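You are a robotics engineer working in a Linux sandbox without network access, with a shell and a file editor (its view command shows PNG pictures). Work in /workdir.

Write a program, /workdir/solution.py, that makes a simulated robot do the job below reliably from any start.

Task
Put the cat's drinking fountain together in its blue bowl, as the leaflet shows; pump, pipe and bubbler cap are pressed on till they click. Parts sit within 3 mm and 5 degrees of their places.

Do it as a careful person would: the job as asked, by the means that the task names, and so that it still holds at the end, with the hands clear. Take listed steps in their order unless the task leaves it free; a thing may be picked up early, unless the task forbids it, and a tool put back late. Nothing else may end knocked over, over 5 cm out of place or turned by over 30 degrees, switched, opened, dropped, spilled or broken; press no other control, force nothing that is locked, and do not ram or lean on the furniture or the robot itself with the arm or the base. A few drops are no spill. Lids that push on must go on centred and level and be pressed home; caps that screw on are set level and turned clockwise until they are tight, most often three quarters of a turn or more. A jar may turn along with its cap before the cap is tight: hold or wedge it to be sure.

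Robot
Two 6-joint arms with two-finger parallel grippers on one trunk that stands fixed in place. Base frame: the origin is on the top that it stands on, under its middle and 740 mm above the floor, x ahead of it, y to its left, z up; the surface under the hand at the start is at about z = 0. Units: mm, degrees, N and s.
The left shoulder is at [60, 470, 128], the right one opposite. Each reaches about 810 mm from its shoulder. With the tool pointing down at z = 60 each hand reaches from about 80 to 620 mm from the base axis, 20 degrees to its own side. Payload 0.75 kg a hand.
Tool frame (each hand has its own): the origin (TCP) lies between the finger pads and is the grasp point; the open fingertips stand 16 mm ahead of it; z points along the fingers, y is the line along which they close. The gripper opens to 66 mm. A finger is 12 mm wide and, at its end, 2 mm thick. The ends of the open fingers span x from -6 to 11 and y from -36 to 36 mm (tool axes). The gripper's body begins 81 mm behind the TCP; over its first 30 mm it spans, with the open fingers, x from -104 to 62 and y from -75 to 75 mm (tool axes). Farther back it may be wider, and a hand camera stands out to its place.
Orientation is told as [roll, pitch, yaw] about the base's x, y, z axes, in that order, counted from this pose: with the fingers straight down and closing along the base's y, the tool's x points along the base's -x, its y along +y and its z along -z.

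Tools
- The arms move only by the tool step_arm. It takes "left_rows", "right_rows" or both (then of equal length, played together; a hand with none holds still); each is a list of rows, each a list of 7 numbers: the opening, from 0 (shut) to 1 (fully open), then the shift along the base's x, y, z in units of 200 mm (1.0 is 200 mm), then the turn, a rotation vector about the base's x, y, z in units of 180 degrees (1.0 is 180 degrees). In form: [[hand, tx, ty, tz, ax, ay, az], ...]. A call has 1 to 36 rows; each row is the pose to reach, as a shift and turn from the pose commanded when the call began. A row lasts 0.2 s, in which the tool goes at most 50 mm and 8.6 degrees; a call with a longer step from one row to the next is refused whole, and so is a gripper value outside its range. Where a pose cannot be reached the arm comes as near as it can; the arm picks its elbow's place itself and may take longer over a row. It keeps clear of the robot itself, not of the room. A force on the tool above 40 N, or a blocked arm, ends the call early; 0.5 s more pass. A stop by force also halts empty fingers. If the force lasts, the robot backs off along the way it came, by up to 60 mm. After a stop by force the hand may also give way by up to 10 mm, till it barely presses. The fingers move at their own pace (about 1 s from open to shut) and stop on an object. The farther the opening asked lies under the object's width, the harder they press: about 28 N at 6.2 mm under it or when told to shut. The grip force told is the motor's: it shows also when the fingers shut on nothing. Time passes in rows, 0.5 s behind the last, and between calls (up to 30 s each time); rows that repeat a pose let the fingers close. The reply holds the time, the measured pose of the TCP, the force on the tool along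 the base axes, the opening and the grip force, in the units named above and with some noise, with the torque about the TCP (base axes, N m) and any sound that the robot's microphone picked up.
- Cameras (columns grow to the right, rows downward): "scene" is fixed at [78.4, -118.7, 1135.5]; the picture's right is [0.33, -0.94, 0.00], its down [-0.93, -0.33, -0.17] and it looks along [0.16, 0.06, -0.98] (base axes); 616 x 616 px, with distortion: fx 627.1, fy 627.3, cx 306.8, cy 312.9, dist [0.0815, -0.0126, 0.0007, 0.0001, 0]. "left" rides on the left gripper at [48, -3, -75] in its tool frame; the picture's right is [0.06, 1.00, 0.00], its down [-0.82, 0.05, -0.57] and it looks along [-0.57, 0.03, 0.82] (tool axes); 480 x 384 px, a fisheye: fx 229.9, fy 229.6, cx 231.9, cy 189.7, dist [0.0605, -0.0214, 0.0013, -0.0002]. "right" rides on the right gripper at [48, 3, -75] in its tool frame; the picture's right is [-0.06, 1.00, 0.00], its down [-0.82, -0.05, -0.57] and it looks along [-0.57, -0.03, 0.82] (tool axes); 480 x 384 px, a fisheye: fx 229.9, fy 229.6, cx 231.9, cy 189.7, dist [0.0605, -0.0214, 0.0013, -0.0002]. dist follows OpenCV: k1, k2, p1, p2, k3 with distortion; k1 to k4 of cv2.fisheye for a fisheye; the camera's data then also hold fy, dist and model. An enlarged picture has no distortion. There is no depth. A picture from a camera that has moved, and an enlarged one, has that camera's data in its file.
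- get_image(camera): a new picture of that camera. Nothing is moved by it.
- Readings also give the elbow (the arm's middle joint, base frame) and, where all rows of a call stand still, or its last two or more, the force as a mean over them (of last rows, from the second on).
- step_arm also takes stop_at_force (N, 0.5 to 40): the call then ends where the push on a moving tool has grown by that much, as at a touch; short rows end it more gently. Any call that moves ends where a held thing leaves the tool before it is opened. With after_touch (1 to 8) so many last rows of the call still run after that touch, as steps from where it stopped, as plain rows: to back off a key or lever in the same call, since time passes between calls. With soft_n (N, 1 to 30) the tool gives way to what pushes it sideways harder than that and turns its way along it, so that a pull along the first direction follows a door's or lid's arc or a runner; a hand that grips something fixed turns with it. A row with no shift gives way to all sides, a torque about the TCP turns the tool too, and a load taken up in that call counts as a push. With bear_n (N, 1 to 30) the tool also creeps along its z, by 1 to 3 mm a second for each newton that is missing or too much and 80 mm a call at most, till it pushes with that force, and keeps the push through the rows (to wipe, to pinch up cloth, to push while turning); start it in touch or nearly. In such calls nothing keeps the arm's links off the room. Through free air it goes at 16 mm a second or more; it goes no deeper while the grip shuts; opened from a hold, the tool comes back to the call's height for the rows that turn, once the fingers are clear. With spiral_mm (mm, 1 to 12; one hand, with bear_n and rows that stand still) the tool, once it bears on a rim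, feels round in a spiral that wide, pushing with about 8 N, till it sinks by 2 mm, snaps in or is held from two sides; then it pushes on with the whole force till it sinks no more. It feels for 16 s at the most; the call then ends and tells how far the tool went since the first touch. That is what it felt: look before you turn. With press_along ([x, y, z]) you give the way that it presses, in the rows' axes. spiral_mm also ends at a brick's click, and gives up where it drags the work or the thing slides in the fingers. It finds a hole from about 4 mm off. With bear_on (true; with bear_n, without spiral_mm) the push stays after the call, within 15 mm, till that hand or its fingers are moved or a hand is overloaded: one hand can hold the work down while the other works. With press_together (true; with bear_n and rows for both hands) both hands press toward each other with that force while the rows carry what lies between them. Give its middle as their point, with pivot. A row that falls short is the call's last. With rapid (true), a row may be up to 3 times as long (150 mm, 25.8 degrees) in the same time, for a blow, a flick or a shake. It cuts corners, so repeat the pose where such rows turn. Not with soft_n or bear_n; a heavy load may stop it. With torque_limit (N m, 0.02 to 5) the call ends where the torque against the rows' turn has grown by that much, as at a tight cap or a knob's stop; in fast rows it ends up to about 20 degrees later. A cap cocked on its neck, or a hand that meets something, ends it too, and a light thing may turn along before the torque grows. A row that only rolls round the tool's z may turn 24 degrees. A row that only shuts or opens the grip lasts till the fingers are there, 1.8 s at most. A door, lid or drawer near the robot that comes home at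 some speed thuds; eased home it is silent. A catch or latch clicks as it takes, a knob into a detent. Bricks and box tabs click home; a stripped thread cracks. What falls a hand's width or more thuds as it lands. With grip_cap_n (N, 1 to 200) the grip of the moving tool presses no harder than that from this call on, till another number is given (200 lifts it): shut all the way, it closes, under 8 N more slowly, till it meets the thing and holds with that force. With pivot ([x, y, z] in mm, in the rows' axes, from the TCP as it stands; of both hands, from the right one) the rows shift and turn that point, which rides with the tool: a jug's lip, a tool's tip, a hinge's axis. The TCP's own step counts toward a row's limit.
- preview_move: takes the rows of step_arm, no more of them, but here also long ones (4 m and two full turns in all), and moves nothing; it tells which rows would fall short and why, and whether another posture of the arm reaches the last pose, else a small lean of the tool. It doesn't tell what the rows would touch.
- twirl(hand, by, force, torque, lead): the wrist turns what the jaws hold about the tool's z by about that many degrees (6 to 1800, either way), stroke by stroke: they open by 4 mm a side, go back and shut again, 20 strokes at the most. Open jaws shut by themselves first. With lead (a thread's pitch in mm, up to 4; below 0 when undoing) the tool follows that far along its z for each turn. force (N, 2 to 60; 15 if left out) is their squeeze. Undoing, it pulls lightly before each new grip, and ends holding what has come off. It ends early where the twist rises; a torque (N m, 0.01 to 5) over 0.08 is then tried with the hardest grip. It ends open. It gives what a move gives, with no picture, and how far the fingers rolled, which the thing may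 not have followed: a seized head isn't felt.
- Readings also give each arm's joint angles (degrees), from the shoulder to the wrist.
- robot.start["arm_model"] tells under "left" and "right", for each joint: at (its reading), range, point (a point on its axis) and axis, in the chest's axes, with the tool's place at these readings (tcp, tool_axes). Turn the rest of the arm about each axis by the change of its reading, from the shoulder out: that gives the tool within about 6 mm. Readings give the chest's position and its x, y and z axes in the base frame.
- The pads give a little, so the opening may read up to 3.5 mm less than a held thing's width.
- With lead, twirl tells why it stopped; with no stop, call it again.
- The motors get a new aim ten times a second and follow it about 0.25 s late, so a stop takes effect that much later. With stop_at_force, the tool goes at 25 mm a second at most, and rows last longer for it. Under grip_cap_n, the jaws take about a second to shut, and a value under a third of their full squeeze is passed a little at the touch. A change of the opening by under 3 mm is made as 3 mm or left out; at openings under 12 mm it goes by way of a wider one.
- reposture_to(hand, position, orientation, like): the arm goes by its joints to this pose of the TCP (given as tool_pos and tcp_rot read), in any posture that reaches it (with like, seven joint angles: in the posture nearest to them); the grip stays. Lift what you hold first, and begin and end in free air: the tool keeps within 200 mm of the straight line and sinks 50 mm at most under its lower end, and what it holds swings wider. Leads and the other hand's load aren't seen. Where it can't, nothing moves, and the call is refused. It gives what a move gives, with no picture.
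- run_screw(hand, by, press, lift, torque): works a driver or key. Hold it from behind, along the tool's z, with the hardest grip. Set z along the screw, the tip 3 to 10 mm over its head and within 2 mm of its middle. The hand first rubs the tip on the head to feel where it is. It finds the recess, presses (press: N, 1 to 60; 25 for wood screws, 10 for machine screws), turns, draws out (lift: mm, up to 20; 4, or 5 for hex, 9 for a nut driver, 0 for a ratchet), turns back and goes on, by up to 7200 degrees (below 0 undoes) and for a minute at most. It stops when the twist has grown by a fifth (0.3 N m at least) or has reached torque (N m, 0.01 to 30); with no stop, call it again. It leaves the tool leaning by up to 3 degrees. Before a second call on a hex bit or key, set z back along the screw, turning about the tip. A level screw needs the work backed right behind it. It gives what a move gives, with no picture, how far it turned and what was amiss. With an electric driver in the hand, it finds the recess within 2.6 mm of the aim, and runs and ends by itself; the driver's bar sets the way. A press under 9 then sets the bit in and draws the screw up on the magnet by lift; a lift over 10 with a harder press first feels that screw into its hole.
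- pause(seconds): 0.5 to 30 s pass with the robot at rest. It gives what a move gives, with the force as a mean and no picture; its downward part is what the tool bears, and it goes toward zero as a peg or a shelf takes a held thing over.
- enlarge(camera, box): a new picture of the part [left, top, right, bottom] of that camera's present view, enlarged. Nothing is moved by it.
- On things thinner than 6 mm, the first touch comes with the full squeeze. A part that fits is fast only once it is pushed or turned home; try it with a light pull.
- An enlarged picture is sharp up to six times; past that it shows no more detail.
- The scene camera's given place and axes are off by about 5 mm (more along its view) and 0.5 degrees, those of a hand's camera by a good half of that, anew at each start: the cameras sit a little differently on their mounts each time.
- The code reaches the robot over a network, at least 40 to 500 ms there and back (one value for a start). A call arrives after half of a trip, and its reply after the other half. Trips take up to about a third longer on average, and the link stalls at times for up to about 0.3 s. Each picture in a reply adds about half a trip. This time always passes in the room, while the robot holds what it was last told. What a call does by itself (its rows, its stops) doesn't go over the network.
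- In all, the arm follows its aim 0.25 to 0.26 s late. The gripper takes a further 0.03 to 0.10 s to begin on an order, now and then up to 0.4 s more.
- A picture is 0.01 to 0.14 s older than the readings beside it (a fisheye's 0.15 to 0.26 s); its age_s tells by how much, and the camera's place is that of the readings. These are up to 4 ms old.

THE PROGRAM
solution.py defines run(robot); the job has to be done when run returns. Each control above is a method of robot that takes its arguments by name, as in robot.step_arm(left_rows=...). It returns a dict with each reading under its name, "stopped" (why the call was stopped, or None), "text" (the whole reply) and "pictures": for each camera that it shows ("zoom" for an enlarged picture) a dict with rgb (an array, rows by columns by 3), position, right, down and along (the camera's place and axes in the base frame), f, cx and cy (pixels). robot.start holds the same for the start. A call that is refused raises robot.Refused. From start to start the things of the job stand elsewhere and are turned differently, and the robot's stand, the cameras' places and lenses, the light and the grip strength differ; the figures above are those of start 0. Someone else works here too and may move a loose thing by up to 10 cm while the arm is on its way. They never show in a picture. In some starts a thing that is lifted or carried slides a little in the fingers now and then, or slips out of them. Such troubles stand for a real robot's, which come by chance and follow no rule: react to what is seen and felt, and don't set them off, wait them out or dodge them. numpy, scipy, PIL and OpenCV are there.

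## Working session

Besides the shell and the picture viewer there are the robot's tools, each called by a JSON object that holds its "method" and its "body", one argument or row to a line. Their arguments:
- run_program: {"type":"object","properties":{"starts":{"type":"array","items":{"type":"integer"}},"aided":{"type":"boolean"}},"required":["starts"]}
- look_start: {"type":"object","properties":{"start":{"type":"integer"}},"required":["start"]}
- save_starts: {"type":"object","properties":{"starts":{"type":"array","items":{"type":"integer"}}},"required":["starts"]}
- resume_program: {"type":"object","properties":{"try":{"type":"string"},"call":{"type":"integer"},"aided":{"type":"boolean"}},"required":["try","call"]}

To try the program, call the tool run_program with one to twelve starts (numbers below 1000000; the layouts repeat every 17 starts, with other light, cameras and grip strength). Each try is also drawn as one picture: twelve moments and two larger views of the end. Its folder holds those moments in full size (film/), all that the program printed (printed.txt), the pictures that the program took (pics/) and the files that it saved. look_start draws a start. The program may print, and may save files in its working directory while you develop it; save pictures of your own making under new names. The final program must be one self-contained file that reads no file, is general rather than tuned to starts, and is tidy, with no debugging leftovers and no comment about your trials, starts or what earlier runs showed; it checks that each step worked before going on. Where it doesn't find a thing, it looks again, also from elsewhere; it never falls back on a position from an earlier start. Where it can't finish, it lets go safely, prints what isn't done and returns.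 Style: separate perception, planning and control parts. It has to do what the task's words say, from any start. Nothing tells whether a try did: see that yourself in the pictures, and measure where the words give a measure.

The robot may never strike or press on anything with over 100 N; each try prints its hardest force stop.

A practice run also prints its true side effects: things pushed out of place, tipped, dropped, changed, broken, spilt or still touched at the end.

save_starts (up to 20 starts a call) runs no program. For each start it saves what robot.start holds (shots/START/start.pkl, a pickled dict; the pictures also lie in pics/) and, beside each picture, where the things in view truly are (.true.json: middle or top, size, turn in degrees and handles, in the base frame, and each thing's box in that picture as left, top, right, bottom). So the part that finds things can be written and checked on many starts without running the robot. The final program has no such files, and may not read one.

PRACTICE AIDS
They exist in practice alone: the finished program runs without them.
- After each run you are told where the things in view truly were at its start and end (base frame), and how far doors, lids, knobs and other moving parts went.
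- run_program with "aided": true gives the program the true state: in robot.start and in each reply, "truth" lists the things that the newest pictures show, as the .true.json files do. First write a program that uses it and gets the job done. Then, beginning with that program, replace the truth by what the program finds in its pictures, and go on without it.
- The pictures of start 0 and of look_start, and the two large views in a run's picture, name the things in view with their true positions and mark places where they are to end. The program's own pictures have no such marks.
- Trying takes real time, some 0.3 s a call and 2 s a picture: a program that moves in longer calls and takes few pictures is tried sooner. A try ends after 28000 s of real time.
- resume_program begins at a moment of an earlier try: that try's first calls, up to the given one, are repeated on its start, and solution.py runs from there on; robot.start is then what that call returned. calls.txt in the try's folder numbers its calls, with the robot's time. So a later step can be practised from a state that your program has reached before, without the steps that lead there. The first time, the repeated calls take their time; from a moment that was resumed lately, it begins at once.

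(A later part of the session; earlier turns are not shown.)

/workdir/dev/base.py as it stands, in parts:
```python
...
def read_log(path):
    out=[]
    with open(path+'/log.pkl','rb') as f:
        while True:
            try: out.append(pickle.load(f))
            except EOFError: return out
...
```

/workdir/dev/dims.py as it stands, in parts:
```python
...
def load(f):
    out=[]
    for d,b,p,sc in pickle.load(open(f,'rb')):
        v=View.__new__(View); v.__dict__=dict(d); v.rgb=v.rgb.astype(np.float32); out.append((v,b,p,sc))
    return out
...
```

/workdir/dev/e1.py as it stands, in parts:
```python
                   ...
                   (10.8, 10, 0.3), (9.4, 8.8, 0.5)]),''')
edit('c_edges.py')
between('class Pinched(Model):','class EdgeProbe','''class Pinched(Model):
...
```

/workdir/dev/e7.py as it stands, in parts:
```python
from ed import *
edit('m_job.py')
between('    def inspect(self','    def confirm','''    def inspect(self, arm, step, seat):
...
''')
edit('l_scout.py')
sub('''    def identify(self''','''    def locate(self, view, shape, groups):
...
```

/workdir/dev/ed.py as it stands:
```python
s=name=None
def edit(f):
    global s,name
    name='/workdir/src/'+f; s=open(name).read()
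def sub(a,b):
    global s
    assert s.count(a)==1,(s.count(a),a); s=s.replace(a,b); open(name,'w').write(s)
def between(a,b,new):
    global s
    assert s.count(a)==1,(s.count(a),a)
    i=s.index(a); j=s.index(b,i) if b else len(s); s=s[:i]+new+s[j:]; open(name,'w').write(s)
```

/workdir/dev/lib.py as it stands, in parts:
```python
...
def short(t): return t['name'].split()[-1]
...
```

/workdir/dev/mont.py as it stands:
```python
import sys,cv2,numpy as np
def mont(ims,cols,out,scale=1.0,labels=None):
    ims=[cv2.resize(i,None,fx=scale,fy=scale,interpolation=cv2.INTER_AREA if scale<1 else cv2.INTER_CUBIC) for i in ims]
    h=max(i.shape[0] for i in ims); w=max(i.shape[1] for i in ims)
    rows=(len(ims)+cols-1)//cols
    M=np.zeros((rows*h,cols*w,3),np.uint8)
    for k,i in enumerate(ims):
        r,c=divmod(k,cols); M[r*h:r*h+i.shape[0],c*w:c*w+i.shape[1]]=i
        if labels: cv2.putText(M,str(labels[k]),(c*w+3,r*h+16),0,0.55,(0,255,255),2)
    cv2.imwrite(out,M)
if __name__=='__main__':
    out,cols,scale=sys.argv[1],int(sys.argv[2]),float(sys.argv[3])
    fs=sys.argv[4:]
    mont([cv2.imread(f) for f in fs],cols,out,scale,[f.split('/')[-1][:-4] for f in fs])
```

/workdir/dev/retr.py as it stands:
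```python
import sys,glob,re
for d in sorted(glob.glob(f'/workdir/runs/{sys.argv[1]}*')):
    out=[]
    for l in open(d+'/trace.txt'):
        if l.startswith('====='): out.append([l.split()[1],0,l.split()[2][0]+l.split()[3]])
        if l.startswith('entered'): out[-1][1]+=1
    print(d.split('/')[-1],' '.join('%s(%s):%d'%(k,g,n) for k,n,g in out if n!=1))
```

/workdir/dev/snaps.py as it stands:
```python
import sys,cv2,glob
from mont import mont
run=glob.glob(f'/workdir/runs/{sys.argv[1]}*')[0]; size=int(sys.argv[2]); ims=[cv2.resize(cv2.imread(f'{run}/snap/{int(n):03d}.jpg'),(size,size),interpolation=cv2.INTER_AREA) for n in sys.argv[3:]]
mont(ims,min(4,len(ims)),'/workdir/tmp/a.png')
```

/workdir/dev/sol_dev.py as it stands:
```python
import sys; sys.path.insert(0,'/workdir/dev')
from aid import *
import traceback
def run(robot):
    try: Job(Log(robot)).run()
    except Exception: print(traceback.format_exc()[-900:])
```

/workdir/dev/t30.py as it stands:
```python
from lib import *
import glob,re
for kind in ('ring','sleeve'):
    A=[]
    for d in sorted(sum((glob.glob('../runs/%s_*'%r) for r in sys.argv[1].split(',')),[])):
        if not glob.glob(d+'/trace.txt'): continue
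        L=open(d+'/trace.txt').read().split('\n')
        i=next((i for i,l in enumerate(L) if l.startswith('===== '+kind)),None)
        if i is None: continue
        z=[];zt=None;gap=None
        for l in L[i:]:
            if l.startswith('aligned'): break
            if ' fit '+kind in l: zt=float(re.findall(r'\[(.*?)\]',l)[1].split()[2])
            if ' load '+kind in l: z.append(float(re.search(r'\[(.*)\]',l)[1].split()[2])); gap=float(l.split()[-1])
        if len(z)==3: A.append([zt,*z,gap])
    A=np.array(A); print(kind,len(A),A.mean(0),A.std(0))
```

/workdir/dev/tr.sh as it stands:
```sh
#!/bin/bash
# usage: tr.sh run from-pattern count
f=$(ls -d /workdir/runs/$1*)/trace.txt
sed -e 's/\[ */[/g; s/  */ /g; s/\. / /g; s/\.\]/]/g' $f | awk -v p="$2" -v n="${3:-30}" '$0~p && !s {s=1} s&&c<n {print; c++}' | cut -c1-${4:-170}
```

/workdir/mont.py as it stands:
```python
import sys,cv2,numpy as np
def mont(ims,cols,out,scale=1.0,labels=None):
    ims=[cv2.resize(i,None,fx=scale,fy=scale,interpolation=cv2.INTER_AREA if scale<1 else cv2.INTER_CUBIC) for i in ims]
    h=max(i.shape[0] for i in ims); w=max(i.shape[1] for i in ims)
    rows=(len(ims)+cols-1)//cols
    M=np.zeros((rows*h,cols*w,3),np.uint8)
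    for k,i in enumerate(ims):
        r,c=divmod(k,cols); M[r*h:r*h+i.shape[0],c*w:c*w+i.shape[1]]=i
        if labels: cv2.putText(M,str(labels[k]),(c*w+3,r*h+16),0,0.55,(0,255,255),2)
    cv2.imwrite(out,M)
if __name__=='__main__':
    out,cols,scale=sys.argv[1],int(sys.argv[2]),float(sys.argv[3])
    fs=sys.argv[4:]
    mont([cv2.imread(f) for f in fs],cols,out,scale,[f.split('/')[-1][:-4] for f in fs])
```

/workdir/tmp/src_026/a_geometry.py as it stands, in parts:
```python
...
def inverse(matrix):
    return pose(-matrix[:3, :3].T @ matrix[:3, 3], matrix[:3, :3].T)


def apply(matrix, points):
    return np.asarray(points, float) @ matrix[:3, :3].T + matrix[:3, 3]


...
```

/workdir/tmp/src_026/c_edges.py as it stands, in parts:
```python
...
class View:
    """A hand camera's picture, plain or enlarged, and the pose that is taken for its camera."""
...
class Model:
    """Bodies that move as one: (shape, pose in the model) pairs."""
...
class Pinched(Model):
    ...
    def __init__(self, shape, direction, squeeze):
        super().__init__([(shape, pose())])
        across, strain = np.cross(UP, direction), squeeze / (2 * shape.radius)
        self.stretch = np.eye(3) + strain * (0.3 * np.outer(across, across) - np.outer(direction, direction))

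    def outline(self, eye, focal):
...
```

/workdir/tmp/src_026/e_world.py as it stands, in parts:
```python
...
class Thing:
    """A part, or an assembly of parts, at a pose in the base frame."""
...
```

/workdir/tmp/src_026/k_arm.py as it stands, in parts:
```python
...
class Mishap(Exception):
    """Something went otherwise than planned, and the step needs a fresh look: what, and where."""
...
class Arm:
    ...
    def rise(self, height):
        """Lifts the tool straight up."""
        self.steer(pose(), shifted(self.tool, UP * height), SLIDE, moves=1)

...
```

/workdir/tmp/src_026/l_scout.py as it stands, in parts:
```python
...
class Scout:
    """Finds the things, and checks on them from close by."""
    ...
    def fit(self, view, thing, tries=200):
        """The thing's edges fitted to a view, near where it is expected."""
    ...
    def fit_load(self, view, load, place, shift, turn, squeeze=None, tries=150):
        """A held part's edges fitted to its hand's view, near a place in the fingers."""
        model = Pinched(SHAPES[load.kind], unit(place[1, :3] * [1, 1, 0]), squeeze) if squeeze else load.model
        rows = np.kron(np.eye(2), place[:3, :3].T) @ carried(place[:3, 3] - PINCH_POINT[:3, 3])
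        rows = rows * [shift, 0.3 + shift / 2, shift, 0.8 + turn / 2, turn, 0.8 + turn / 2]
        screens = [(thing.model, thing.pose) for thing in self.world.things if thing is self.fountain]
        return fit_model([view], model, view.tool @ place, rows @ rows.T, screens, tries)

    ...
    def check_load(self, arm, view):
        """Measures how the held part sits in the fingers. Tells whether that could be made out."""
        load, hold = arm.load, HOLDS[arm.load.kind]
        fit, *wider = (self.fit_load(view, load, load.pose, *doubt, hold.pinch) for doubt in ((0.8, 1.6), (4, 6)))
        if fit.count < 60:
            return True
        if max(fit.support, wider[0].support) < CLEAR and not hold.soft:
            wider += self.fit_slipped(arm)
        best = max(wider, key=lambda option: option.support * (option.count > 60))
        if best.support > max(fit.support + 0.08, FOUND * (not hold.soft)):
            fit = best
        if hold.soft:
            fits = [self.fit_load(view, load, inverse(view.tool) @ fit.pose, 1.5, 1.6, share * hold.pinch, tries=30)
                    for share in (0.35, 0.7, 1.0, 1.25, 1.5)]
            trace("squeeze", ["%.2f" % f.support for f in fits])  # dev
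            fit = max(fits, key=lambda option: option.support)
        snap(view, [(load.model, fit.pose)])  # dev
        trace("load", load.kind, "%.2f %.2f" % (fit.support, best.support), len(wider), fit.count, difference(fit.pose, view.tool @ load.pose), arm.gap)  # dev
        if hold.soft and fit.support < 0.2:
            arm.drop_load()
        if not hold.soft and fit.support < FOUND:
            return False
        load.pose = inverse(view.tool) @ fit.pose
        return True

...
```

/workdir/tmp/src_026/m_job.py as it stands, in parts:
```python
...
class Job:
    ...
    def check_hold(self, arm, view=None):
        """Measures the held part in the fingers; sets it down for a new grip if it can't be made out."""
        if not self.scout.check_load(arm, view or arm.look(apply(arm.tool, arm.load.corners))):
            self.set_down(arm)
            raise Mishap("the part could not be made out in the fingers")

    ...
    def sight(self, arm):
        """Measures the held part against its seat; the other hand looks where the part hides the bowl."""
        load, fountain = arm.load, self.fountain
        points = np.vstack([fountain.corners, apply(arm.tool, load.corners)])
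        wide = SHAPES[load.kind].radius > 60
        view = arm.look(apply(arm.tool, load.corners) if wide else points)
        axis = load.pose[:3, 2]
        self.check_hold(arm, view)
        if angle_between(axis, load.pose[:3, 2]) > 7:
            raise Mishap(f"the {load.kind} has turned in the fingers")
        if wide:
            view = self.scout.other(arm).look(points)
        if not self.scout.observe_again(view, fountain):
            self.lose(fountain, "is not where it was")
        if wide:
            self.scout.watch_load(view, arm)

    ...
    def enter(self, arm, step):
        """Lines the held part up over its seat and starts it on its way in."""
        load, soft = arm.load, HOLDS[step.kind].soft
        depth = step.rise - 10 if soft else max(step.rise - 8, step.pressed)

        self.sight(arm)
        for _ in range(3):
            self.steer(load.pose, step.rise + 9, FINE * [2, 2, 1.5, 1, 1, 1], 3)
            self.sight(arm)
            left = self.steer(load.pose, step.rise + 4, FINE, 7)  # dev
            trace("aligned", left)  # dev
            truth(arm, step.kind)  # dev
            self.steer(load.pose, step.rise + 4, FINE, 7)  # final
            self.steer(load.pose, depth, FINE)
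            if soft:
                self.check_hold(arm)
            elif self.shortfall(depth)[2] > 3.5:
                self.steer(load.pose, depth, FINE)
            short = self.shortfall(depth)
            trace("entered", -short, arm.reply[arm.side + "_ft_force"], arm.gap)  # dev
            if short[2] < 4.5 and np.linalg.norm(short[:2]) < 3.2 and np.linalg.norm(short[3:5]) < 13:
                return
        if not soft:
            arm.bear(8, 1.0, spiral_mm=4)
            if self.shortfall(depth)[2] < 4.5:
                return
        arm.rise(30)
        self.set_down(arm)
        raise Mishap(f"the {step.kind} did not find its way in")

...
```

```bash
cd /workdir/dev; cat > e8.py <<'E'
from ed import *
edit('c_edges.py')
sub('''        across, strain = np.cross(UP, direction), squeeze / (2 * shape.radius)
        self.stretch = np.eye(3) + strain * (0.3 * np.outer(across, across) - np.outer(direction, direction))
''','''        self.stretch = np.eye(3) - np.outer(direction, direction) * squeeze / (2 * shape.radius)
''')
edit('l_scout.py')
sub('''        fit, *wider = (self.fit_load(view, load, load.pose, *doubt, hold.pinch) for doubt in ((0.8, 1.6), (4, 6)))
''','''        dent = hold.soft * max(hold.width - arm.gap, 1.0)
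        fit, *wider = (self.fit_load(view, load, load.pose, *doubt, 0.75 * dent) for doubt in ((0.8, 1.6), (4, 6)))
''')
sub('''            fits = [self.fit_load(view, load, inverse(view.tool) @ fit.pose, 1.5, 1.6, share * hold.pinch, tries=30)
                    for share in (0.35, 0.7, 1.0, 1.25, 1.5)]
''','''            fits = [self.fit_load(view, load, inverse(view.tool) @ fit.pose, 1.5, 1.6, share * dent, tries=30)
                    for share in (0, 0.3, 0.55, 0.7, 0.85, 1.0)]
''')
E
python e8.py; cat > t34.py <<'E'
from lib import *
import glob,lib,types
def mk(d):
    v=View.__new__(View); v.__dict__=dict(d); v.rgb=v.rgb.astype(np.float32); return v
T=[]; lib.trace=lambda *a:T.append(a)
kind=sys.argv[1]; A=[]
for f in sorted(glob.glob('../tmp/soft_026*.pkl')):
    R=[r for r in pickle.load(open(f,'rb')) if r['kind']==kind]; R=[r for r in R if r['n']==R[0]['n']][:3]
    sc=Scout.__new__(Scout); sc.fountain=Thing('bowl',R[0]['fp'],Model([(SHAPES[k],p) for k,p in R[0]['fb']])); sc.world=types.SimpleNamespace(things=[sc.fountain])
    arm=types.SimpleNamespace(load=Thing(kind,R[0]['load'].copy())); out=[]; T.clear()
    for r in R:
        arm.gap=r['gap']; sc.fountain.pose=r['fp']; sc.check_load(arm,mk(r['view'])); c=UP*SHAPES[kind].height/2
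        out+=list(apply(arm.load.pose,c)-apply(R[0]['load'],c))
    print(np.round(out,1),[(int(np.argmax(np.array(t[1],float))),max(t[1])) for t in T if t[0]=='squeeze']); A.append(out)
print(np.mean(A,0),np.std(A,0))
E
export OMP_NUM_THREADS=1; python t34.py ring & python t34.py sleeve > ../tmp/o.txt; wait; cat ../tmp/o.txt
```

```text
[-0.9  0.3  0.3 -1.3  0.3  1.2 -1.6  0.3  1.9] [(4, '0.49'), (4, '0.68'), (3, '0.72')]
[-0.8  0.3  0.  -1.   0.3  0.8 -1.1  0.1  0.7] [(2, '0.58'), (1, '0.73'), (1, '0.72')]
[-0.6  0.3 -0.5 -0.7  0.2  0.1 -0.8  0.2  0.3] [(0, '0.58'), (0, '0.69'), (0, '0.68')]
[ 0.   0.3 -0.1 -0.3  0.2  1.  -0.4  0.2  1.1] [(4, '0.54'), (3, '0.62'), (2, '0.64')]
[ 0.2  0.5 -0.1 -0.4  0.5  1.3 -0.2  0.6  0.8] [(4, '0.54'), (3, '0.69'), (4, '0.70')]
[-1.2  0.3 -0.  -1.5  0.4  0.7 -1.2  0.5  0.3] [(3, '0.53'), (3, '0.79'), (4, '0.79')]
[-0.5  0.2  0.  -0.7  0.   0.1 -0.7  0.   0.7] [(3, '0.53'), (3, '0.69'), (2, '0.71')]
[ 0.3  0.3 -0.1  0.1  0.3  0.5  0.   0.3  0.5] [(3, '0.56'), (3, '0.75'), (2, '0.76')]
[ 0.8  0.3 -0.1  0.4  0.2  0.9  0.3  0.3  1.2] [(4, '0.58'), (3, '0.71'), (3, '0.72')]
[-0.3  0.4 -0.1 -0.6  0.3  0.7 -0.7  0.3  1.1] [(4, '0.58'), (4, '0.69'), (3, '0.71')]
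[-0.4  0.3 -0.1 -0.7  0.3  0.5 -0.8  0.3  1. ] [(4, '0.61'), (4, '0.74'), (3, '0.81')]
[-0.1  0.4 -0.   0.3  0.4 -0.3  0.2  0.5 -0.4] [(3, '0.52'), (3, '0.69'), (4, '0.70')]
[-0.3   0.35 -0.07 -0.52  0.3   0.62 -0.6   0.31  0.78] [0.55 0.08 0.18 0.56 0.1  0.43 0.55 0.15 0.55]
[-0.6  0.4 -0.  -0.5  0.4 -0.1 -0.5  0.2  0.1] [(4, '0.76'), (4, '0.70'), (4, '0.74')]
[0.1 0.2 0.1 0.2 0.2 0.3 0.3 0.2 0.6] [(5, '0.79'), (4, '0.81'), (4, '0.82')]
[-0.   0.5 -0.3  0.1  0.2 -0.4  0.3  0.2 -0.3] [(3, '0.75'), (3, '0.70'), (3, '0.80')]
[-0.4  0.1 -0.4 -0.3  0.  -0.4 -0.2 -0.  -0.4] [(3, '0.75'), (3, '0.77'), (3, '0.76')]
[ 0.3  0.7  0.3  0.7  0.3 -0.   0.6  0.5 -0.1] [(4, '0.74'), (4, '0.76'), (4, '0.79')]
[0.1 0.3 0.  0.3 0.2 0.2 0.4 0.4 0.2] [(4, '0.83'), (3, '0.86'), (4, '0.86')]
[-1.5  0.4 -0.5 -1.   0.1 -0.2 -1.   0.  -0.1] [(4, '0.73'), (4, '0.80'), (4, '0.82')]
[0.3 0.3 0.2 0.4 0.1 0.2 0.4 0.1 0.3] [(2, '0.79'), (2, '0.83'), (2, '0.85')]
[-1.1  0.3 -0.  -0.8  0.3 -0.4 -1.   0.1  0. ] [(4, '0.77'), (4, '0.79'), (4, '0.80')]
[-0.6  0.4 -0.2 -0.4  0.3 -0.5 -0.6  0.2 -0.2] [(4, '0.80'), (5, '0.80'), (4, '0.85')]
[0.1 0.5 0.  0.1 0.3 0.2 0.2 0.3 0.2] [(3, '0.80'), (3, '0.82'), (3, '0.88')]
[ 0.1  0.4  0.4  0.6  0.3 -0.2  0.5  0.3 -0.2] [(4, '0.76'), (4, '0.76'), (4, '0.77')]
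[-0.28  0.37 -0.02 -0.07  0.24 -0.11 -0.04  0.22  0.01] [0.56 0.14 0.26 0.53 0.11 0.27 0.56 0.15 0.27]
```

```bash
cd /workdir/dev; sed -i "s/for kind in ('ring','sleeve'):/for kind in ('pump','sleeve','pipe','tray','pod','dish','ring','cup','cap'):/" t30.py; OMP_NUM_THREADS=1 python t30.py 016,018,021,022,026; python retr.py 026; python retr.py 021
```

```text
pump 41 [ 0.31  0.21  0.11  0.1  42.53] [0.32 0.33 0.31 0.22 0.25]
sleeve 40 [ 0.25 -0.74 -0.01 -0.04 55.04] [0.32 0.32 0.14 0.16 0.76]
pipe 26 [12.4   0.26  0.17  0.03 16.78] [0.35 0.43 0.14 0.09 0.14]
tray 38 [141.1    0.17  -0.28  -0.02  29.  ] [1.42 0.44 1.08 0.12 0.13]
pod 40 [ 0.17  0.29 -0.26  0.02 38.31] [0.41 0.3  0.3  0.09 0.18]
dish 40 [141.29   0.04  -0.36  -0.    31.2 ] [1.22 0.32 1.32 0.09 0.17]
ring 40 [ 0.25 -0.7  -0.58 -0.28 29.58] [0.35 0.5  0.32 0.43 0.63]
cup 39 [ 0.08  0.12 -0.22 -0.02 56.35] [0.34 0.23 0.81 0.15 0.47]
cap 40 [ 0.35  0.42 -0.04 -0.03 30.68] [0.37 0.32 0.4  0.41 0.18]
026_start3000 sleeve(l12):2 ring(l18):2
026_start3001 ring(l6):3 cup(r18):0
026_start3002 sleeve(l6):0 pod(l6):0 dish(r6):0
026_start3003 pump(l0):0 dish(r18):2 ring(l0):2
026_start3004 pipe(l-44):0 pipe(l6):0
026_start3005 ring(l18):3 ring(l18):3
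026_start3006 ring(l0):3
026_start3007 pipe(l-108):0 tray(l12):0
026_start3008 sleeve(l0):2 pipe(l-90):0 ring(l6):2
026_start3009 
026_start3010 pipe(r-90):0
026_start3011 pump(r12):2 sleeve(l-6):2 ring(r24):2
021_start1000 sleeve(l0):2 tray(l0):0
021_start1101 sleeve(l6):2 pipe(l-99):0 pipe(l-75):0 pipe(l-75):0
021_start1202 sleeve(l0):2 pipe(l-81):0 ring(l6):0
021_start1303 sleeve(l0):2 ring(l0):2
021_start1404 pump(l0):0 sleeve(l6):2 pipe(l-63):0 cup(r6):0
021_start1505 pipe(l-63):2 dish(r18):0
021_start1606 sleeve(l12):2 pipe(l-63):0
021_start1707 sleeve(l0):2 tray(l0):0
021_start1808 sleeve(l0):2 ring(l6):2
021_start1909 dish(r12):0
021_start2010 pipe(l-90):0
021_start2111 sleeve(l0):2 pipe(l-70):0 ring(l-6):2
```

```bash
cd /workdir/dev; cat > e9.py <<'E'
from ed import *
edit('m_job.py')
sub('''        self.check_hold(arm, view)
        if angle_between''','''        self.check_hold(arm, None if HOLDS[load.kind].soft else view)
        if angle_between''')
sub('''            if short[2] < 4.5 and np.linalg.norm(short[:2]) < 3.2 and np.linalg.norm(short[3:5]) < 13:
                return
''','''            if np.linalg.norm(short[3:5]) > 13:
                arm.rise(30)
                raise Mishap(f"the {step.kind} has caught and turned")
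            if short[2] < 4.5 and np.linalg.norm(short[:2]) < 3.2:
                return
''')
E
python e9.py; cd ..; cp dev/sol_dev.py solution.py
```

```text
(no output)
```

{"method": "run_program", "body": {
  "starts": [3005,3001,3006,3011,3012,3013,3014,3015],
  "aided": true
}}

```text
start 3005: the program ran to its end; ended at 702 s after 400 calls; force stops 0; side effects: none; picture: runs/027_start3005/film.png
truly, at the start (base frame, mm): fountain bowl middle [360.0, -11.0, 40.0], turned -94.0 degrees; foam sleeve middle [261.0, 185.0, 13.0], turned -126.0 degrees; filter tray middle [207.0, 350.0, 12.0], turned -89.0 degrees; filter pod middle [202.0, 47.0, 9.0], turned 77.0 degrees; filter pod middle [169.0, -81.0, 9.0], turned 138.0 degrees; filter pod middle [481.0, -381.0, 9.0], turned -86.0 degrees; drinking dish middle [286.0, -290.0, 10.0], turned -112.0 degrees; seal ring middle [357.0, 145.0, 5.0], turned -21.0 degrees; spill cup middle [451.0, -230.0, 10.0], turned -85.0 degrees; water pump middle [117.0, -5.0, 24.0], turned 67.0 degrees; riser pipe middle [459.0, 255.0, 11.0], turned -93.0 degrees; bubbler cap middle [563.0, -251.0, 12.0], turned 113.0 degrees; leaflet middle [595.0, 29.0, 133.0], turned -91.0 degrees
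truly, at the end (base frame, mm): fountain bowl middle [361.0, -11.0, 40.0], turned -94.0 degrees; foam sleeve middle [361.0, -11.0, 27.0], turned -134.0 degrees; filter tray middle [361.0, -11.0, 62.0], turned -90.0 degrees; filter pod middle [315.0, -10.0, 62.0], turned 32.0 degrees; filter pod middle [385.0, -51.0, 62.0], turned 168.0 degrees; filter pod middle [385.0, 31.0, 62.0], turned 159.0 degrees; drinking dish middle [361.0, -11.0, 85.0], turned -97.0 degrees; seal ring middle [361.0, -11.0, 100.0], turned -34.0 degrees; spill cup middle [361.0, -12.0, 115.0], turned -56.0 degrees; water pump middle [361.0, -11.0, 32.0], turned -21.0 degrees; riser pipe middle [361.0, -11.0, 87.0], turned 59.0 degrees; bubbler cap middle [361.0, -11.0, 134.0], turned 48.0 degrees
Looking again: the tray left the fingers.
Looking again: the tray is not where it was.
The fountain is put together.

start 3001: the program ran to its end; ended at 682 s after 399 calls; force stops 0; side effects: none; picture: runs/027_start3001/film.png
truly, at the start (base frame, mm): fountain bowl middle [305.0, 30.0, 40.0], turned -90.0 degrees; foam sleeve middle [100.0, 93.0, 13.0], turned -30.0 degrees; filter tray middle [172.0, 287.0, 12.0], turned -1.0 degrees; filter pod middle [87.0, -70.0, 9.0], turned 108.0 degrees; filter pod middle [160.0, -21.0, 9.0], turned 125.0 degrees; filter pod middle [303.0, 164.0, 9.0], turned -119.0 degrees; drinking dish middle [310.0, -187.0, 10.0], turned 88.0 degrees; seal ring middle [422.0, 183.0, 5.0], turned 85.0 degrees; spill cup middle [564.0, -243.0, 10.0], turned 49.0 degrees; water pump middle [381.0, 291.0, 24.0], turned 151.0 degrees; riser pipe middle [475.0, 391.0, 11.0], turned -30.0 degrees; bubbler cap middle [529.0, -346.0,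 12.0], turned -114.0 degrees; leaflet middle [597.0, 64.0, 133.0], turned -100.0 degrees
truly, at the end (base frame, mm): fountain bowl middle [305.0, 30.0, 40.0], turned -90.0 degrees; filter tray middle [306.0, 30.0, 62.0], turned 89.0 degrees; filter pod middle [283.0, 70.0, 62.0], turned -105.0 degrees; drinking dish middle [305.0, 29.0, 85.0], turned 72.0 degrees; seal ring middle [305.0, 30.0, 100.0], turned 67.0 degrees; spill cup middle [304.0, 30.0, 115.0], turned 79.0 degrees; water pump middle [305.0, 30.0, 32.0], turned 121.0 degrees; riser pipe middle [305.0, 30.0, 87.0], turned 28.0 degrees; bubbler cap middle [305.0, 30.0, 134.0], turned -66.0 degrees
Looking again: the pod could not be reached.
The fountain is put together.

start 3006: the program ran to its end; ended at 387 s after 190 calls; force stops 0; side effects: none; picture: runs/027_start3006/film.png
truly, at the start (base frame, mm): fountain bowl middle [305.0, 80.0, 40.0], turned -90.0 degrees; foam sleeve middle [408.0, 223.0, 13.0], turned -172.0 degrees; filter tray middle [264.0, 389.0, 12.0], turned 153.0 degrees; filter pod middle [236.0, -52.0, 9.0], turned 20.0 degrees; filter pod middle [128.0, 99.0, 9.0], turned 86.0 degrees; filter pod middle [448.0, -286.0, 9.0], turned 104.0 degrees; drinking dish middle [272.0, -317.0, 10.0], turned 35.0 degrees; seal ring middle [407.0, 410.0, 5.0], turned -99.0 degrees; spill cup middle [388.0, -118.0, 10.0], turned -83.0 degrees; water pump middle [128.0, 183.0, 24.0], turned 43.0 degrees; riser pipe middle [222.0, 205.0, 11.0], turned -179.0 degrees; bubbler cap middle [452.0, -212.0, 12.0], turned -153.0 degrees; leaflet middle [572.0, 165.0, 133.0], turned -89.0 degrees
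truly, at the end (base frame, mm): fountain bowl middle [383.0, 19.0, 40.0], turned -91.0 degrees; foam sleeve middle [408.0, 223.0, 13.0], turned -172.0 degrees; filter tray middle [264.0, 389.0, 12.0], turned 153.0 degrees; filter pod middle [236.0, -52.0, 9.0], turned 20.0 degrees; filter pod middle [128.0, 99.0, 9.0], turned 86.0 degrees; filter pod middle [448.0, -286.0, 9.0], turned 104.0 degrees; drinking dish middle [272.0, -317.0, 10.0], turned 35.0 degrees; seal ring middle [407.0, 410.0, 5.0], turned -99.0 degrees; spill cup middle [388.0, -118.0, 10.0], turned -83.0 degrees; water pump middle [127.0, 198.0, 22.0], turned 17.0 degrees; riser pipe middle [222.0, 205.0, 11.0], turned -179.0 degrees; bubbler cap middle [452.0, -212.0, 12.0], turned -153.0 degrees; leaflet middle [572.0, 165.0, 133.0], turned -89.0 degrees
Looking again: the arm was held up on its way.
Looking again: the pump did not stay where it was put.
The pump is not home yet.
Looking again: the pump is not where it was.
The pump is not home yet.
Looking again: the pump is not where it was.
The pump is not home yet.
Looking again: the pump is not where it was.
The pump is not home yet.
Looking again: the pump is not where it was.
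The pump is not home yet.
Looking again: the pump is not where it was.
The pump is not home yet.
Stopping: the pump is not where it was. Not done: pump, sleeve, pipe, tray, pod, pod, pod, dish, ring, cup, cap.

start 3011: the program ran to its end; ended at 723 s after 411 calls; force stops 0; side effects: none; picture: runs/027_start3011/film.png
truly, at the start (base frame, mm): fountain bowl middle [369.0, 63.0, 40.0], turned -90.0 degrees; foam sleeve middle [99.0, -3.0, 13.0], turned 35.0 degrees; filter tray middle [350.0, 409.0, 12.0], turned 14.0 degrees; filter pod middle [158.0, -190.0, 9.0], turned 89.0 degrees; filter pod middle [235.0, 72.0, 9.0], turned 49.0 degrees; filter pod middle [459.0, -72.0, 9.0], turned 154.0 degrees; drinking dish middle [290.0, -381.0, 10.0], turned 159.0 degrees; seal ring middle [363.0, -72.0, 5.0], turned -180.0 degrees; spill cup middle [322.0, -175.0, 10.0], turned -167.0 degrees; water pump middle [193.0, -124.0, 24.0], turned -71.0 degrees; riser pipe middle [522.0, 288.0, 11.0], turned 48.0 degrees; bubbler cap middle [471.0, -360.0, 12.0], turned 138.0 degrees; leaflet middle [623.0, -2.0, 133.0], turned -87.0 degrees
truly, at the end (base frame, mm): fountain bowl middle [369.0, 63.0, 40.0], turned -90.0 degrees; filter tray middle [369.0, 62.0, 62.0], turned -28.0 degrees; filter pod middle [345.0, 102.0, 62.0], turned 6.0 degrees; filter pod middle [416.0, 64.0, 62.0], turned 113.0 degrees; drinking dish middle [369.0, 63.0, 85.0], turned 100.0 degrees; seal ring middle [369.0, 63.0, 100.0], turned 137.0 degrees; spill cup middle [369.0, 64.0, 115.0], turned 164.0 degrees; riser pipe middle [369.0, 63.0, 87.0], turned -148.0 degrees; bubbler cap middle [369.0, 63.0, 134.0], turned -129.0 degrees
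Looking again: the ring left the fingers.
The ring is not home yet.
The fountain is put together.

start 3012: the program ran to its end; ended at 516 s after 353 calls; force stops 0; side effects: none; picture: runs/027_start3012/film.png
truly, at the start (base frame, mm): fountain bowl middle [309.0, 61.0, 40.0], turned -86.0 degrees; foam sleeve middle [408.0, 255.0, 13.0], turned 136.0 degrees; filter tray middle [311.0, 397.0, 12.0], turned -178.0 degrees; filter pod middle [297.0, 212.0, 9.0], turned -92.0 degrees; filter pod middle [295.0, -87.0, 9.0], turned 151.0 degrees; filter pod middle [387.0, -99.0, 9.0], turned 180.0 degrees; drinking dish middle [275.0, -265.0, 10.0], turned -80.0 degrees; seal ring middle [106.0, 16.0, 5.0], turned 10.0 degrees; spill cup middle [558.0, -161.0, 10.0], turned 104.0 degrees; water pump middle [186.0, 211.0, 24.0], turned 178.0 degrees; riser pipe middle [451.0, 89.0, 11.0], turned 87.0 degrees; bubbler cap middle [444.0, -242.0, 12.0], turned -163.0 degrees; leaflet middle [604.0, 174.0, 133.0], turned -95.0 degrees
truly, at the end (base frame, mm): fountain bowl middle [309.0, 61.0, 40.0], turned -86.0 degrees; foam sleeve middle [309.0, 62.0, 27.0], turned 102.0 degrees; filter tray middle [309.0, 62.0, 62.0], turned 165.0 degrees; filter pod middle [321.0, 108.0, 62.0], turned -123.0 degrees; drinking dish middle [309.0, 62.0, 85.0], turned -6.0 degrees; seal ring middle [309.0, 62.0, 100.0], turned -74.0 degrees; spill cup middle [309.0, 62.0, 115.0], turned 133.0 degrees; water pump middle [309.0, 61.0, 32.0], turned 176.0 degrees; riser pipe middle [309.0, 61.0, 87.0], turned -135.0 degrees; bubbler cap middle [309.0, 61.0, 134.0], turned -105.0 degrees
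Looking again: the tray is not where it was.
The fountain is put together.

start 3013: the program ran to its end; ended at 676 s after 422 calls; force stops 0; side effects: none; picture: runs/027_start3013/film.png
truly, at the start (base frame, mm): fountain bowl middle [305.0, 30.0, 40.0], turned -90.0 degrees; foam sleeve middle [378.0, 217.0, 13.0], turned -137.0 degrees; filter tray middle [248.0, 369.0, 12.0], turned -100.0 degrees; filter pod middle [260.0, -109.0, 9.0], turned 90.0 degrees; filter pod middle [134.0, 58.0, 9.0], turned 15.0 degrees; filter pod middle [369.0, -136.0, 9.0], turned -140.0 degrees; drinking dish middle [353.0, -378.0, 10.0], turned -105.0 degrees; seal ring middle [234.0, 183.0, 5.0], turned -105.0 degrees; spill cup middle [454.0, -180.0, 10.0], turned -70.0 degrees; water pump middle [151.0, 177.0, 24.0], turned -136.0 degrees; riser pipe middle [492.0, 419.0, 11.0], turned -69.0 degrees; bubbler cap middle [567.0, -205.0, 12.0], turned -39.0 degrees; leaflet middle [573.0, 100.0, 133.0], turned -91.0 degrees
truly, at the end (base frame, mm): fountain bowl middle [305.0, 30.0, 40.0], turned -90.0 degrees; foam sleeve middle [305.0, 30.0, 27.0], turned -152.0 degrees; filter tray middle [306.0, 30.0, 62.0], turned -135.0 degrees; filter pod middle [294.0, -15.0, 62.0], turned -130.0 degrees; drinking dish middle [306.0, 30.0, 85.0], turned -62.0 degrees; seal ring middle [305.0, 30.0, 100.0], turned -114.0 degrees; spill cup middle [305.0, 31.0, 115.0], turned -39.0 degrees; riser pipe middle [305.0, 30.0, 87.0], turned -149.0 degrees; bubbler cap middle [305.0, 30.0, 134.0], turned -6.0 degrees
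Looking again: the ring has caught and turned.
The ring is not home yet.
Looking again: the ring left the fingers.
The fountain is put together.

start 3014: the program ran to its end; ended at 566 s after 359 calls; force stops 0; side effects: none; picture: runs/027_start3014/film.png
truly, at the start (base frame, mm): fountain bowl middle [315.0, 6.0, 40.0], turned -76.0 degrees; foam sleeve middle [414.0, 317.0, 13.0], turned -133.0 degrees; filter tray middle [245.0, 382.0, 12.0], turned 55.0 degrees; filter pod middle [112.0, -115.0, 9.0], turned 82.0 degrees; filter pod middle [163.0, 92.0, 9.0], turned -80.0 degrees; filter pod middle [218.0, 175.0, 9.0], turned 14.0 degrees; drinking dish middle [297.0, -399.0, 10.0], turned -90.0 degrees; seal ring middle [303.0, 167.0, 5.0], turned -44.0 degrees; spill cup middle [418.0, -201.0, 10.0], turned -28.0 degrees; water pump middle [162.0, -32.0, 24.0], turned 69.0 degrees; riser pipe middle [524.0, 334.0, 11.0], turned 90.0 degrees; bubbler cap middle [475.0, -336.0, 12.0], turned -126.0 degrees
truly, at the end (base frame, mm): fountain bowl middle [315.0, 5.0, 40.0], turned -76.0 degrees; foam sleeve middle [315.0, 5.0, 27.0], turned -171.0 degrees; filter tray middle [316.0, 5.0, 62.0], turned 18.0 degrees; filter pod middle [331.0, -39.0, 62.0], turned 100.0 degrees; filter pod middle [270.0, 14.0, 62.0], turned -34.0 degrees; filter pod middle [347.0, 40.0, 62.0], turned -49.0 degrees; drinking dish middle [316.0, 5.0, 85.0], turned -57.0 degrees; seal ring middle [315.0, 5.0, 100.0], turned -59.0 degrees; spill cup middle [315.0, 5.0, 115.0], turned 4.0 degrees; water pump middle [315.0, 5.0, 32.0], turned 69.0 degrees; riser pipe middle [315.0, 5.0, 87.0], turned -163.0 degrees; bubbler cap middle [315.0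, 5.0, 134.0], turned -79.0 degrees
Looking again: the sleeve is not where it was.
The fountain is put together.

start 3015: the program ran to its end; ended at 534 s after 362 calls; force stops 0; side effects: none; picture: runs/027_start3015/film.png
truly, at the start (base frame, mm): fountain bowl middle [344.0, 57.0, 40.0], turned -79.0 degrees; foam sleeve middle [284.0, 214.0, 13.0], turned -7.0 degrees; filter tray middle [233.0, 459.0, 12.0], turned -32.0 degrees; filter pod middle [182.0, 5.0, 9.0], turned 145.0 degrees; filter pod middle [149.0, -120.0, 9.0], turned 163.0 degrees; filter pod middle [397.0, -99.0, 9.0], turned -67.0 degrees; drinking dish middle [257.0, -345.0, 10.0], turned 138.0 degrees; seal ring middle [490.0, 354.0, 5.0], turned 27.0 degrees; spill cup middle [495.0, -263.0, 10.0], turned 30.0 degrees; water pump middle [95.0, 134.0, 24.0], turned -60.0 degrees; riser pipe middle [406.0, 368.0, 11.0], turned -110.0 degrees; bubbler cap middle [586.0, -241.0, 12.0], turned -73.0 degrees; leaflet middle [622.0, 20.0, 133.0], turned -88.0 degrees
truly, at the end (base frame, mm): fountain bowl middle [344.0, 57.0, 40.0], turned -79.0 degrees; foam sleeve middle [343.0, 57.0, 27.0], turned -19.0 degrees; filter tray middle [344.0, 56.0, 62.0], turned 165.0 degrees; filter pod middle [357.0, 101.0, 62.0], turned 130.0 degrees; drinking dish middle [345.0, 57.0, 85.0], turned 125.0 degrees; seal ring middle [345.0, 57.0, 100.0], turned -11.0 degrees; spill cup middle [344.0, 56.0, 115.0], turned 45.0 degrees; water pump middle [344.0, 57.0, 32.0], turned -27.0 degrees; riser pipe middle [344.0, 57.0, 87.0], turned -47.0 degrees; bubbler cap middle [344.0, 57.0, 134.0], turned -55.0 degrees
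Looking again: the pipe is not where it was.
The fountain is put together.
```

```bash
cd /workdir; dev/tr.sh 027_start3006 '=====' 75 200; grep -n -i 'moved\|someone' runs/027_start3006/*.txt | head
```

```text
===== pump left 0 0.0 46.1
travel right 2 [-0.8 -1.5 -0.4 -0.1 -0.1 -0 ]
travel left 2 [-1.8 1.2 1.4 0.1 -0 0 ]
 #58 fit pump 0.57 724 [-0.6 -2.6 1.4 -0.2 -0.1 -0 ] [137.7 180.6 1.4]
at 14 [2 -1.1 1.5 -0.3 -0.1 0.1]
 #59 fit pump 0.63 728 [-0.1 0.1 -0.1 -0 0.1 0 ] [137.6 182.5 -0.1]
at 0 [-0.2 0.1 0.1 -1.2 0.1 0 ]
gap 42.7 29.0
 #60 load pump 0.63 0.63 1 608 [0.3 -0.3 0.2 0 -0.1 0 ] 42.7
travel left 4 [-0.4 -0 0.7 -0 0.1 -0.1]
travel left 4 [1.9 0.3 -0.7 -0.2 -0.1 0.2]
travel left 4 [2.2 1.1 -28 1.8 0.9 -0.2]
MISHAP ('the arm was held up on its way', None)
travel left 2 [0.2 -1.8 -2.5 -0.4 -0.4 -0.3]
 #61 #62 load pump 0.14 0.33 3 221 [-0.9 1.2 -1 -0.8 -0.1 0.1] 42.9
travel left 4 [-3.5 0 2.6 0.4 0.3 -0.3]
travel left 4 [-3.2 -1.1 0.6 -0.1 0 -0.3]
travel left 4 [1 -1.1 -0.1 0.3 0 0.2]
set down [-1.3 3.2 -2.8 0.4 -0 -0.4]
 #63 fit pump 0.05 726 [0.6 2.1 0.8 0 0.2 0 ] [139.5 181.4 0.8]
 #64 fit pump 0.04 724 [2.1 4.1 1 0.1 0 -0 ] [140.9 183.4 1 ]
MISHAP ('the pump did not stay where it was put', array([138.84, 179.29, 0 ]))
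travel left 2 [1.2 -0.1 0.6 0 0.1 0 ]
 #65 fit tray 0.70 285 [-0.9 0.5 -0.7 -0 0.1 -0 ] [273.8 388.6 -0.8]
 #66 fit dish 0.72 176 [-0.1 -1.2 -0.9 0.1 0.1 -0 ] [280 -320.1 -0.9]
 #67 fit sleeve 0.81 67 [0.7 -0 -0.9 0.1 0.1 -0 ] [418.9 221.9 -0.9]
 #68 fit pipe 0.70 87 [0.9 -0.3 -1.9 0 -1.3 0.4] [277.4 205.2 10.3]
 #69 fit pod 0.68 52 [2 -5.2 -6.6 0.2 -0.1 -0 ] [247.2 -58 -6.7]
 #70 fit ring 0.66 68 [2.8 1.6 -2.6 0.1 0.3 -0 ] [419.5 411.3 -2.6]
 #71 fit pod 0.76 66 [-0.2 -1.1 -2.5 0.3 -0.2 0 ] [137.2 98.4 -2.5]
 #72 fit cup 0.34 85 [1.9 -1.6 -2.8 -0 0.1 0 ] [398.9 -121.7 -2.8]
 #73 fit cap 0.58 39 [-1.9 2.9 2.3 -0.2 0.4 0 ] [459 -211.3 2.3]
 #74 fit pod 0.69 50 [8.4 -13.8 -9.7 -0 0.1 -0 ] [467.1 -301.2 -9.7]
 #75 fit pump 0.09 415 [-1.7 0.3 1.3 -0 -0 0 ] [136.5 192.5 1.3]
 #76 fit sleeve 0.09 377 [2.8 -5.1 1 -0.2 -0.1 0 ] [139.5 192.2 1 ]
 #77 fit cup 0.07 551 [4.7 -2 0.4 0 -0.1 0 ] [142 193.6 0.4]
 #78 fit pump 0.19 270 [-7.9 0.8 3.6 -0.1 -0.2 -0 ] [387.9 -106 3.6]
 #79 fit sleeve 0.25 234 [-5 -3.5 -2.4 0.1 0.3 0 ] [395.2 -115.1 -2.4]
 #80 fit cup 0.43 319 [1.9 -12.6 0.6 -0 -0.1 -0 ] [397.4 -118.9 0.6]
travel left 2 [-1.5 0.2 -1.2 0.1 -0.1 0 ]
 #81 fit bowl 0.11 240 [-1.6 1.6 -4 0.4 0.2 -0.2] [312.4 80.6 -3.9]
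 #82 fit pipe 0.84 59 [0.6 -0.2 -0.2 -0 -0.2 0.1] [276.9 205.3 12 ]
 #83 fit pod 0.71 59 [-2.1 -3.6 -4.9 0.2 -0.2 -0 ] [135.1 96 -4.9]
 #84 fit cup 0.07 44 [0.7 0 0.1 0 0 0 ] [397.7 -120.1 0.1]
 #85 fit bowl 0.68 166 [0.2 5 0.6 0.2 -0 -0 ] [393 17.6 0.6]
FOUND bowl True [393.1 17 0 ]
 #86 fit pump 0.12 481 [-6.9 -1.3 -0.1 -0.2 -0 0 ] [131.8 186.7 -0.1]
 #87 fit pipe 0.11 302 [-1.1 -2.9 -1 0 0 -10.3] [151.5 189.8 11.2]
 #88 fit cup 0.12 541 [2.4 0.4 -0.8 -0.2 -0.1 0 ] [134.4 187.9 -0.8]
 #89 fit cap 0.16 157 [4.4 -2.4 -0.4 -0 -0.1 0 ] [141.5 174.1 -0.4]
travel left 2 [1.6 -0.4 0.5 0.1 -0.2 0.2]
travel right 2 [-0.7 -1.2 -0.5 0 -0 0 ]
 #90 fit sleeve 0.78 73 [0.4 0.5 -2.4 -0.1 0.1 0 ] [418.3 222.5 -2.4]
 #91 fit pipe 0.75 65 [-0.3 -0.6 0.4 -0 -0.2 -0.2] [276.1 204.8 12.6]
 #92 fit pod 0.80 82 [-0.6 -0.1 -0.3 -0 -0 -0 ] [136.7 99.3 -0.3]
 #93 fit pump 0.25 486 [1.1 -7.4 2.1 -0.2 0.2 -0 ] [139.5 186.3 2.1]
 #94 fit sleeve 0.15 416 [-6 2.5 -2.8 -0.1 -0.3 0 ] [136.2 196.5 -2.8]
 #95 fit cup 0.12 535 [-1.6 -3.2 -0.7 -0.1 -0.1 0 ] [133.6 194.4 -0.7]
travel right 2 [0.6 -0.4 0.1 -0 0.1 -0.3]
travel left 2 [0.5 0.3 1.2 0 0 -0.3]
 #96 fit tray 0.66 446 [-0 0.4 -0.3 0 -0 0 ] [274.2 388.8 -0.4]
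 #97 fit sleeve 0.77 70 [0.7 0.1 -2.5 0.1 -0 -0 ] [418.7 221.9 -2.5]
 #98 fit pipe 0.77 74 [-0.2 -0 -1.8 -0 0.6 0.2] [276.3 205.2 10.4]
 #99 fit pod 0.75 52 [-0.1 -1.6 -2.9 0.2 0.2 0 ] [245.1 -54.7 -3 ]
 #100 fit ring 0.63 70 [0.8 1.6 -2.5 -0.2 0 -0 ] [417.5 411 -2.5]
travel left 2 [-0.9 -1.5 -1.3 -0.1 0.1 0.2]
 #101 fit sleeve 0.80 61 [0.9 -0.5 -1.8 0 0.1 -0 ] [419 221.3 -1.8]
 #102 fit pipe 0.69 84 [0.5 -0.2 -1.4 -0 -1 0.2] [276.9 205 10.8]
 #103 fit pod 0.71 50 [1.6 -2.8 -5.1 0.2 0.3 0 ] [246.8 -55.9 -5.2]
 #104 fit ring 0.65 70 [1.6 1.2 -1.9 -0 0 -0 ] [418.2 410.6 -1.9]
 #105 fit pod 0.77 58 [-0 -1 -4 0.2 -0.1 0 ] [137.2 98.2 -4 ]
 #106 fit pump 0.14 203 [0.6 1.5 -2.2 -0 0 0 ] [138.4 194 -2.2]
 #107 fit cup 0.08 462 [1.3 -1.3 -0.3 -0 0 0 ] [136.2 188.9 -0.3]
travel left 2 [1 2.7 0.2 -0.3 -0.3 -0 ]
 #108 fit sleeve 0.81 68 [0.2 -1.2 -1.6 0 -0 0 ] [418.2 220.5 -1.7]
```

View /workdir/runs/027_start3006/film.png

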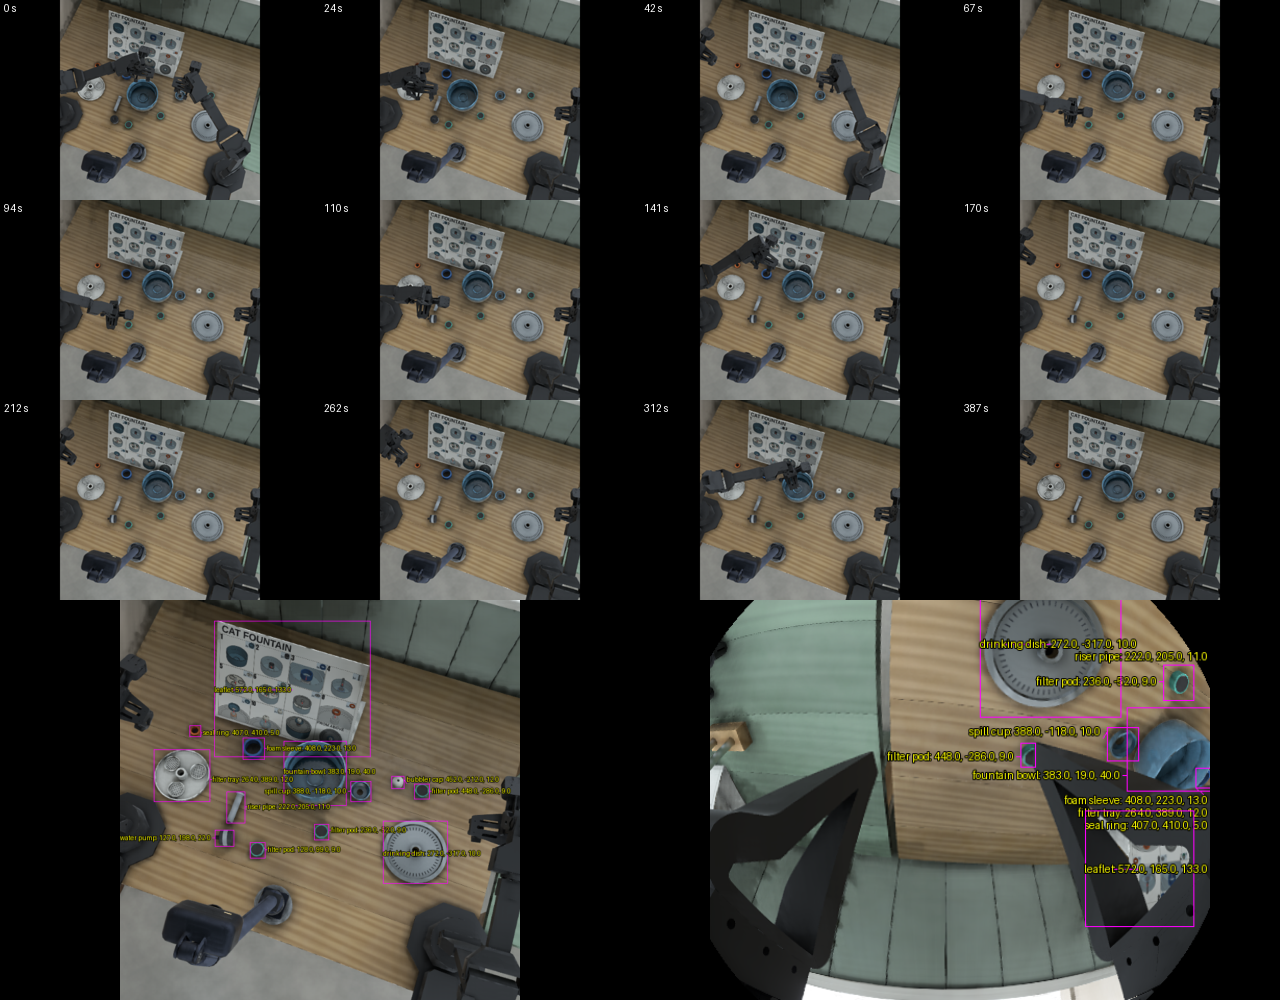

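```bash
cd /workdir/dev; python snaps.py 027_start3006 400 60 61 62 63; cat > t35.py <<'E'
from lib import *
import glob
for d in sorted(sum((glob.glob('../runs/%s_*'%r) for r in sys.argv[1].split(',')),[])):
    if not glob.glob(d+'/log.pkl'): continue
    P=[l[15:].strip() for l in open(d+'/printed.txt') if l.startswith('Looking')]
    B=[(r['time_s'],t['centre']) for m,k,r in read_log(d) for t in (r.get('truth') or []) if short(t)=='bowl']
    mv=[(round(a[0]),round(b[0]),round(float(np.linalg.norm(np.subtract(a[1],b[1]))))) for a,b in zip(B,B[1:]) if np.linalg.norm(np.subtract(a[1],b[1]))>4]
    print(d[8:],mv,[p[4:60] for p in P][:5])
E
OMP_NUM_THREADS=1 python t35.py 016,018,021,022,026,027
```

```text
Traceback (most recent call last):
  File "/workdir/dev/t35.py", line 6, in <module>
    B=[(r['time_s'],t['centre']) for m,k,r in read_log(d) for t in (r.get('truth') or []) if short(t)=='bowl']
        ~^^^^^^^^^^
KeyError: 'time_s'
```

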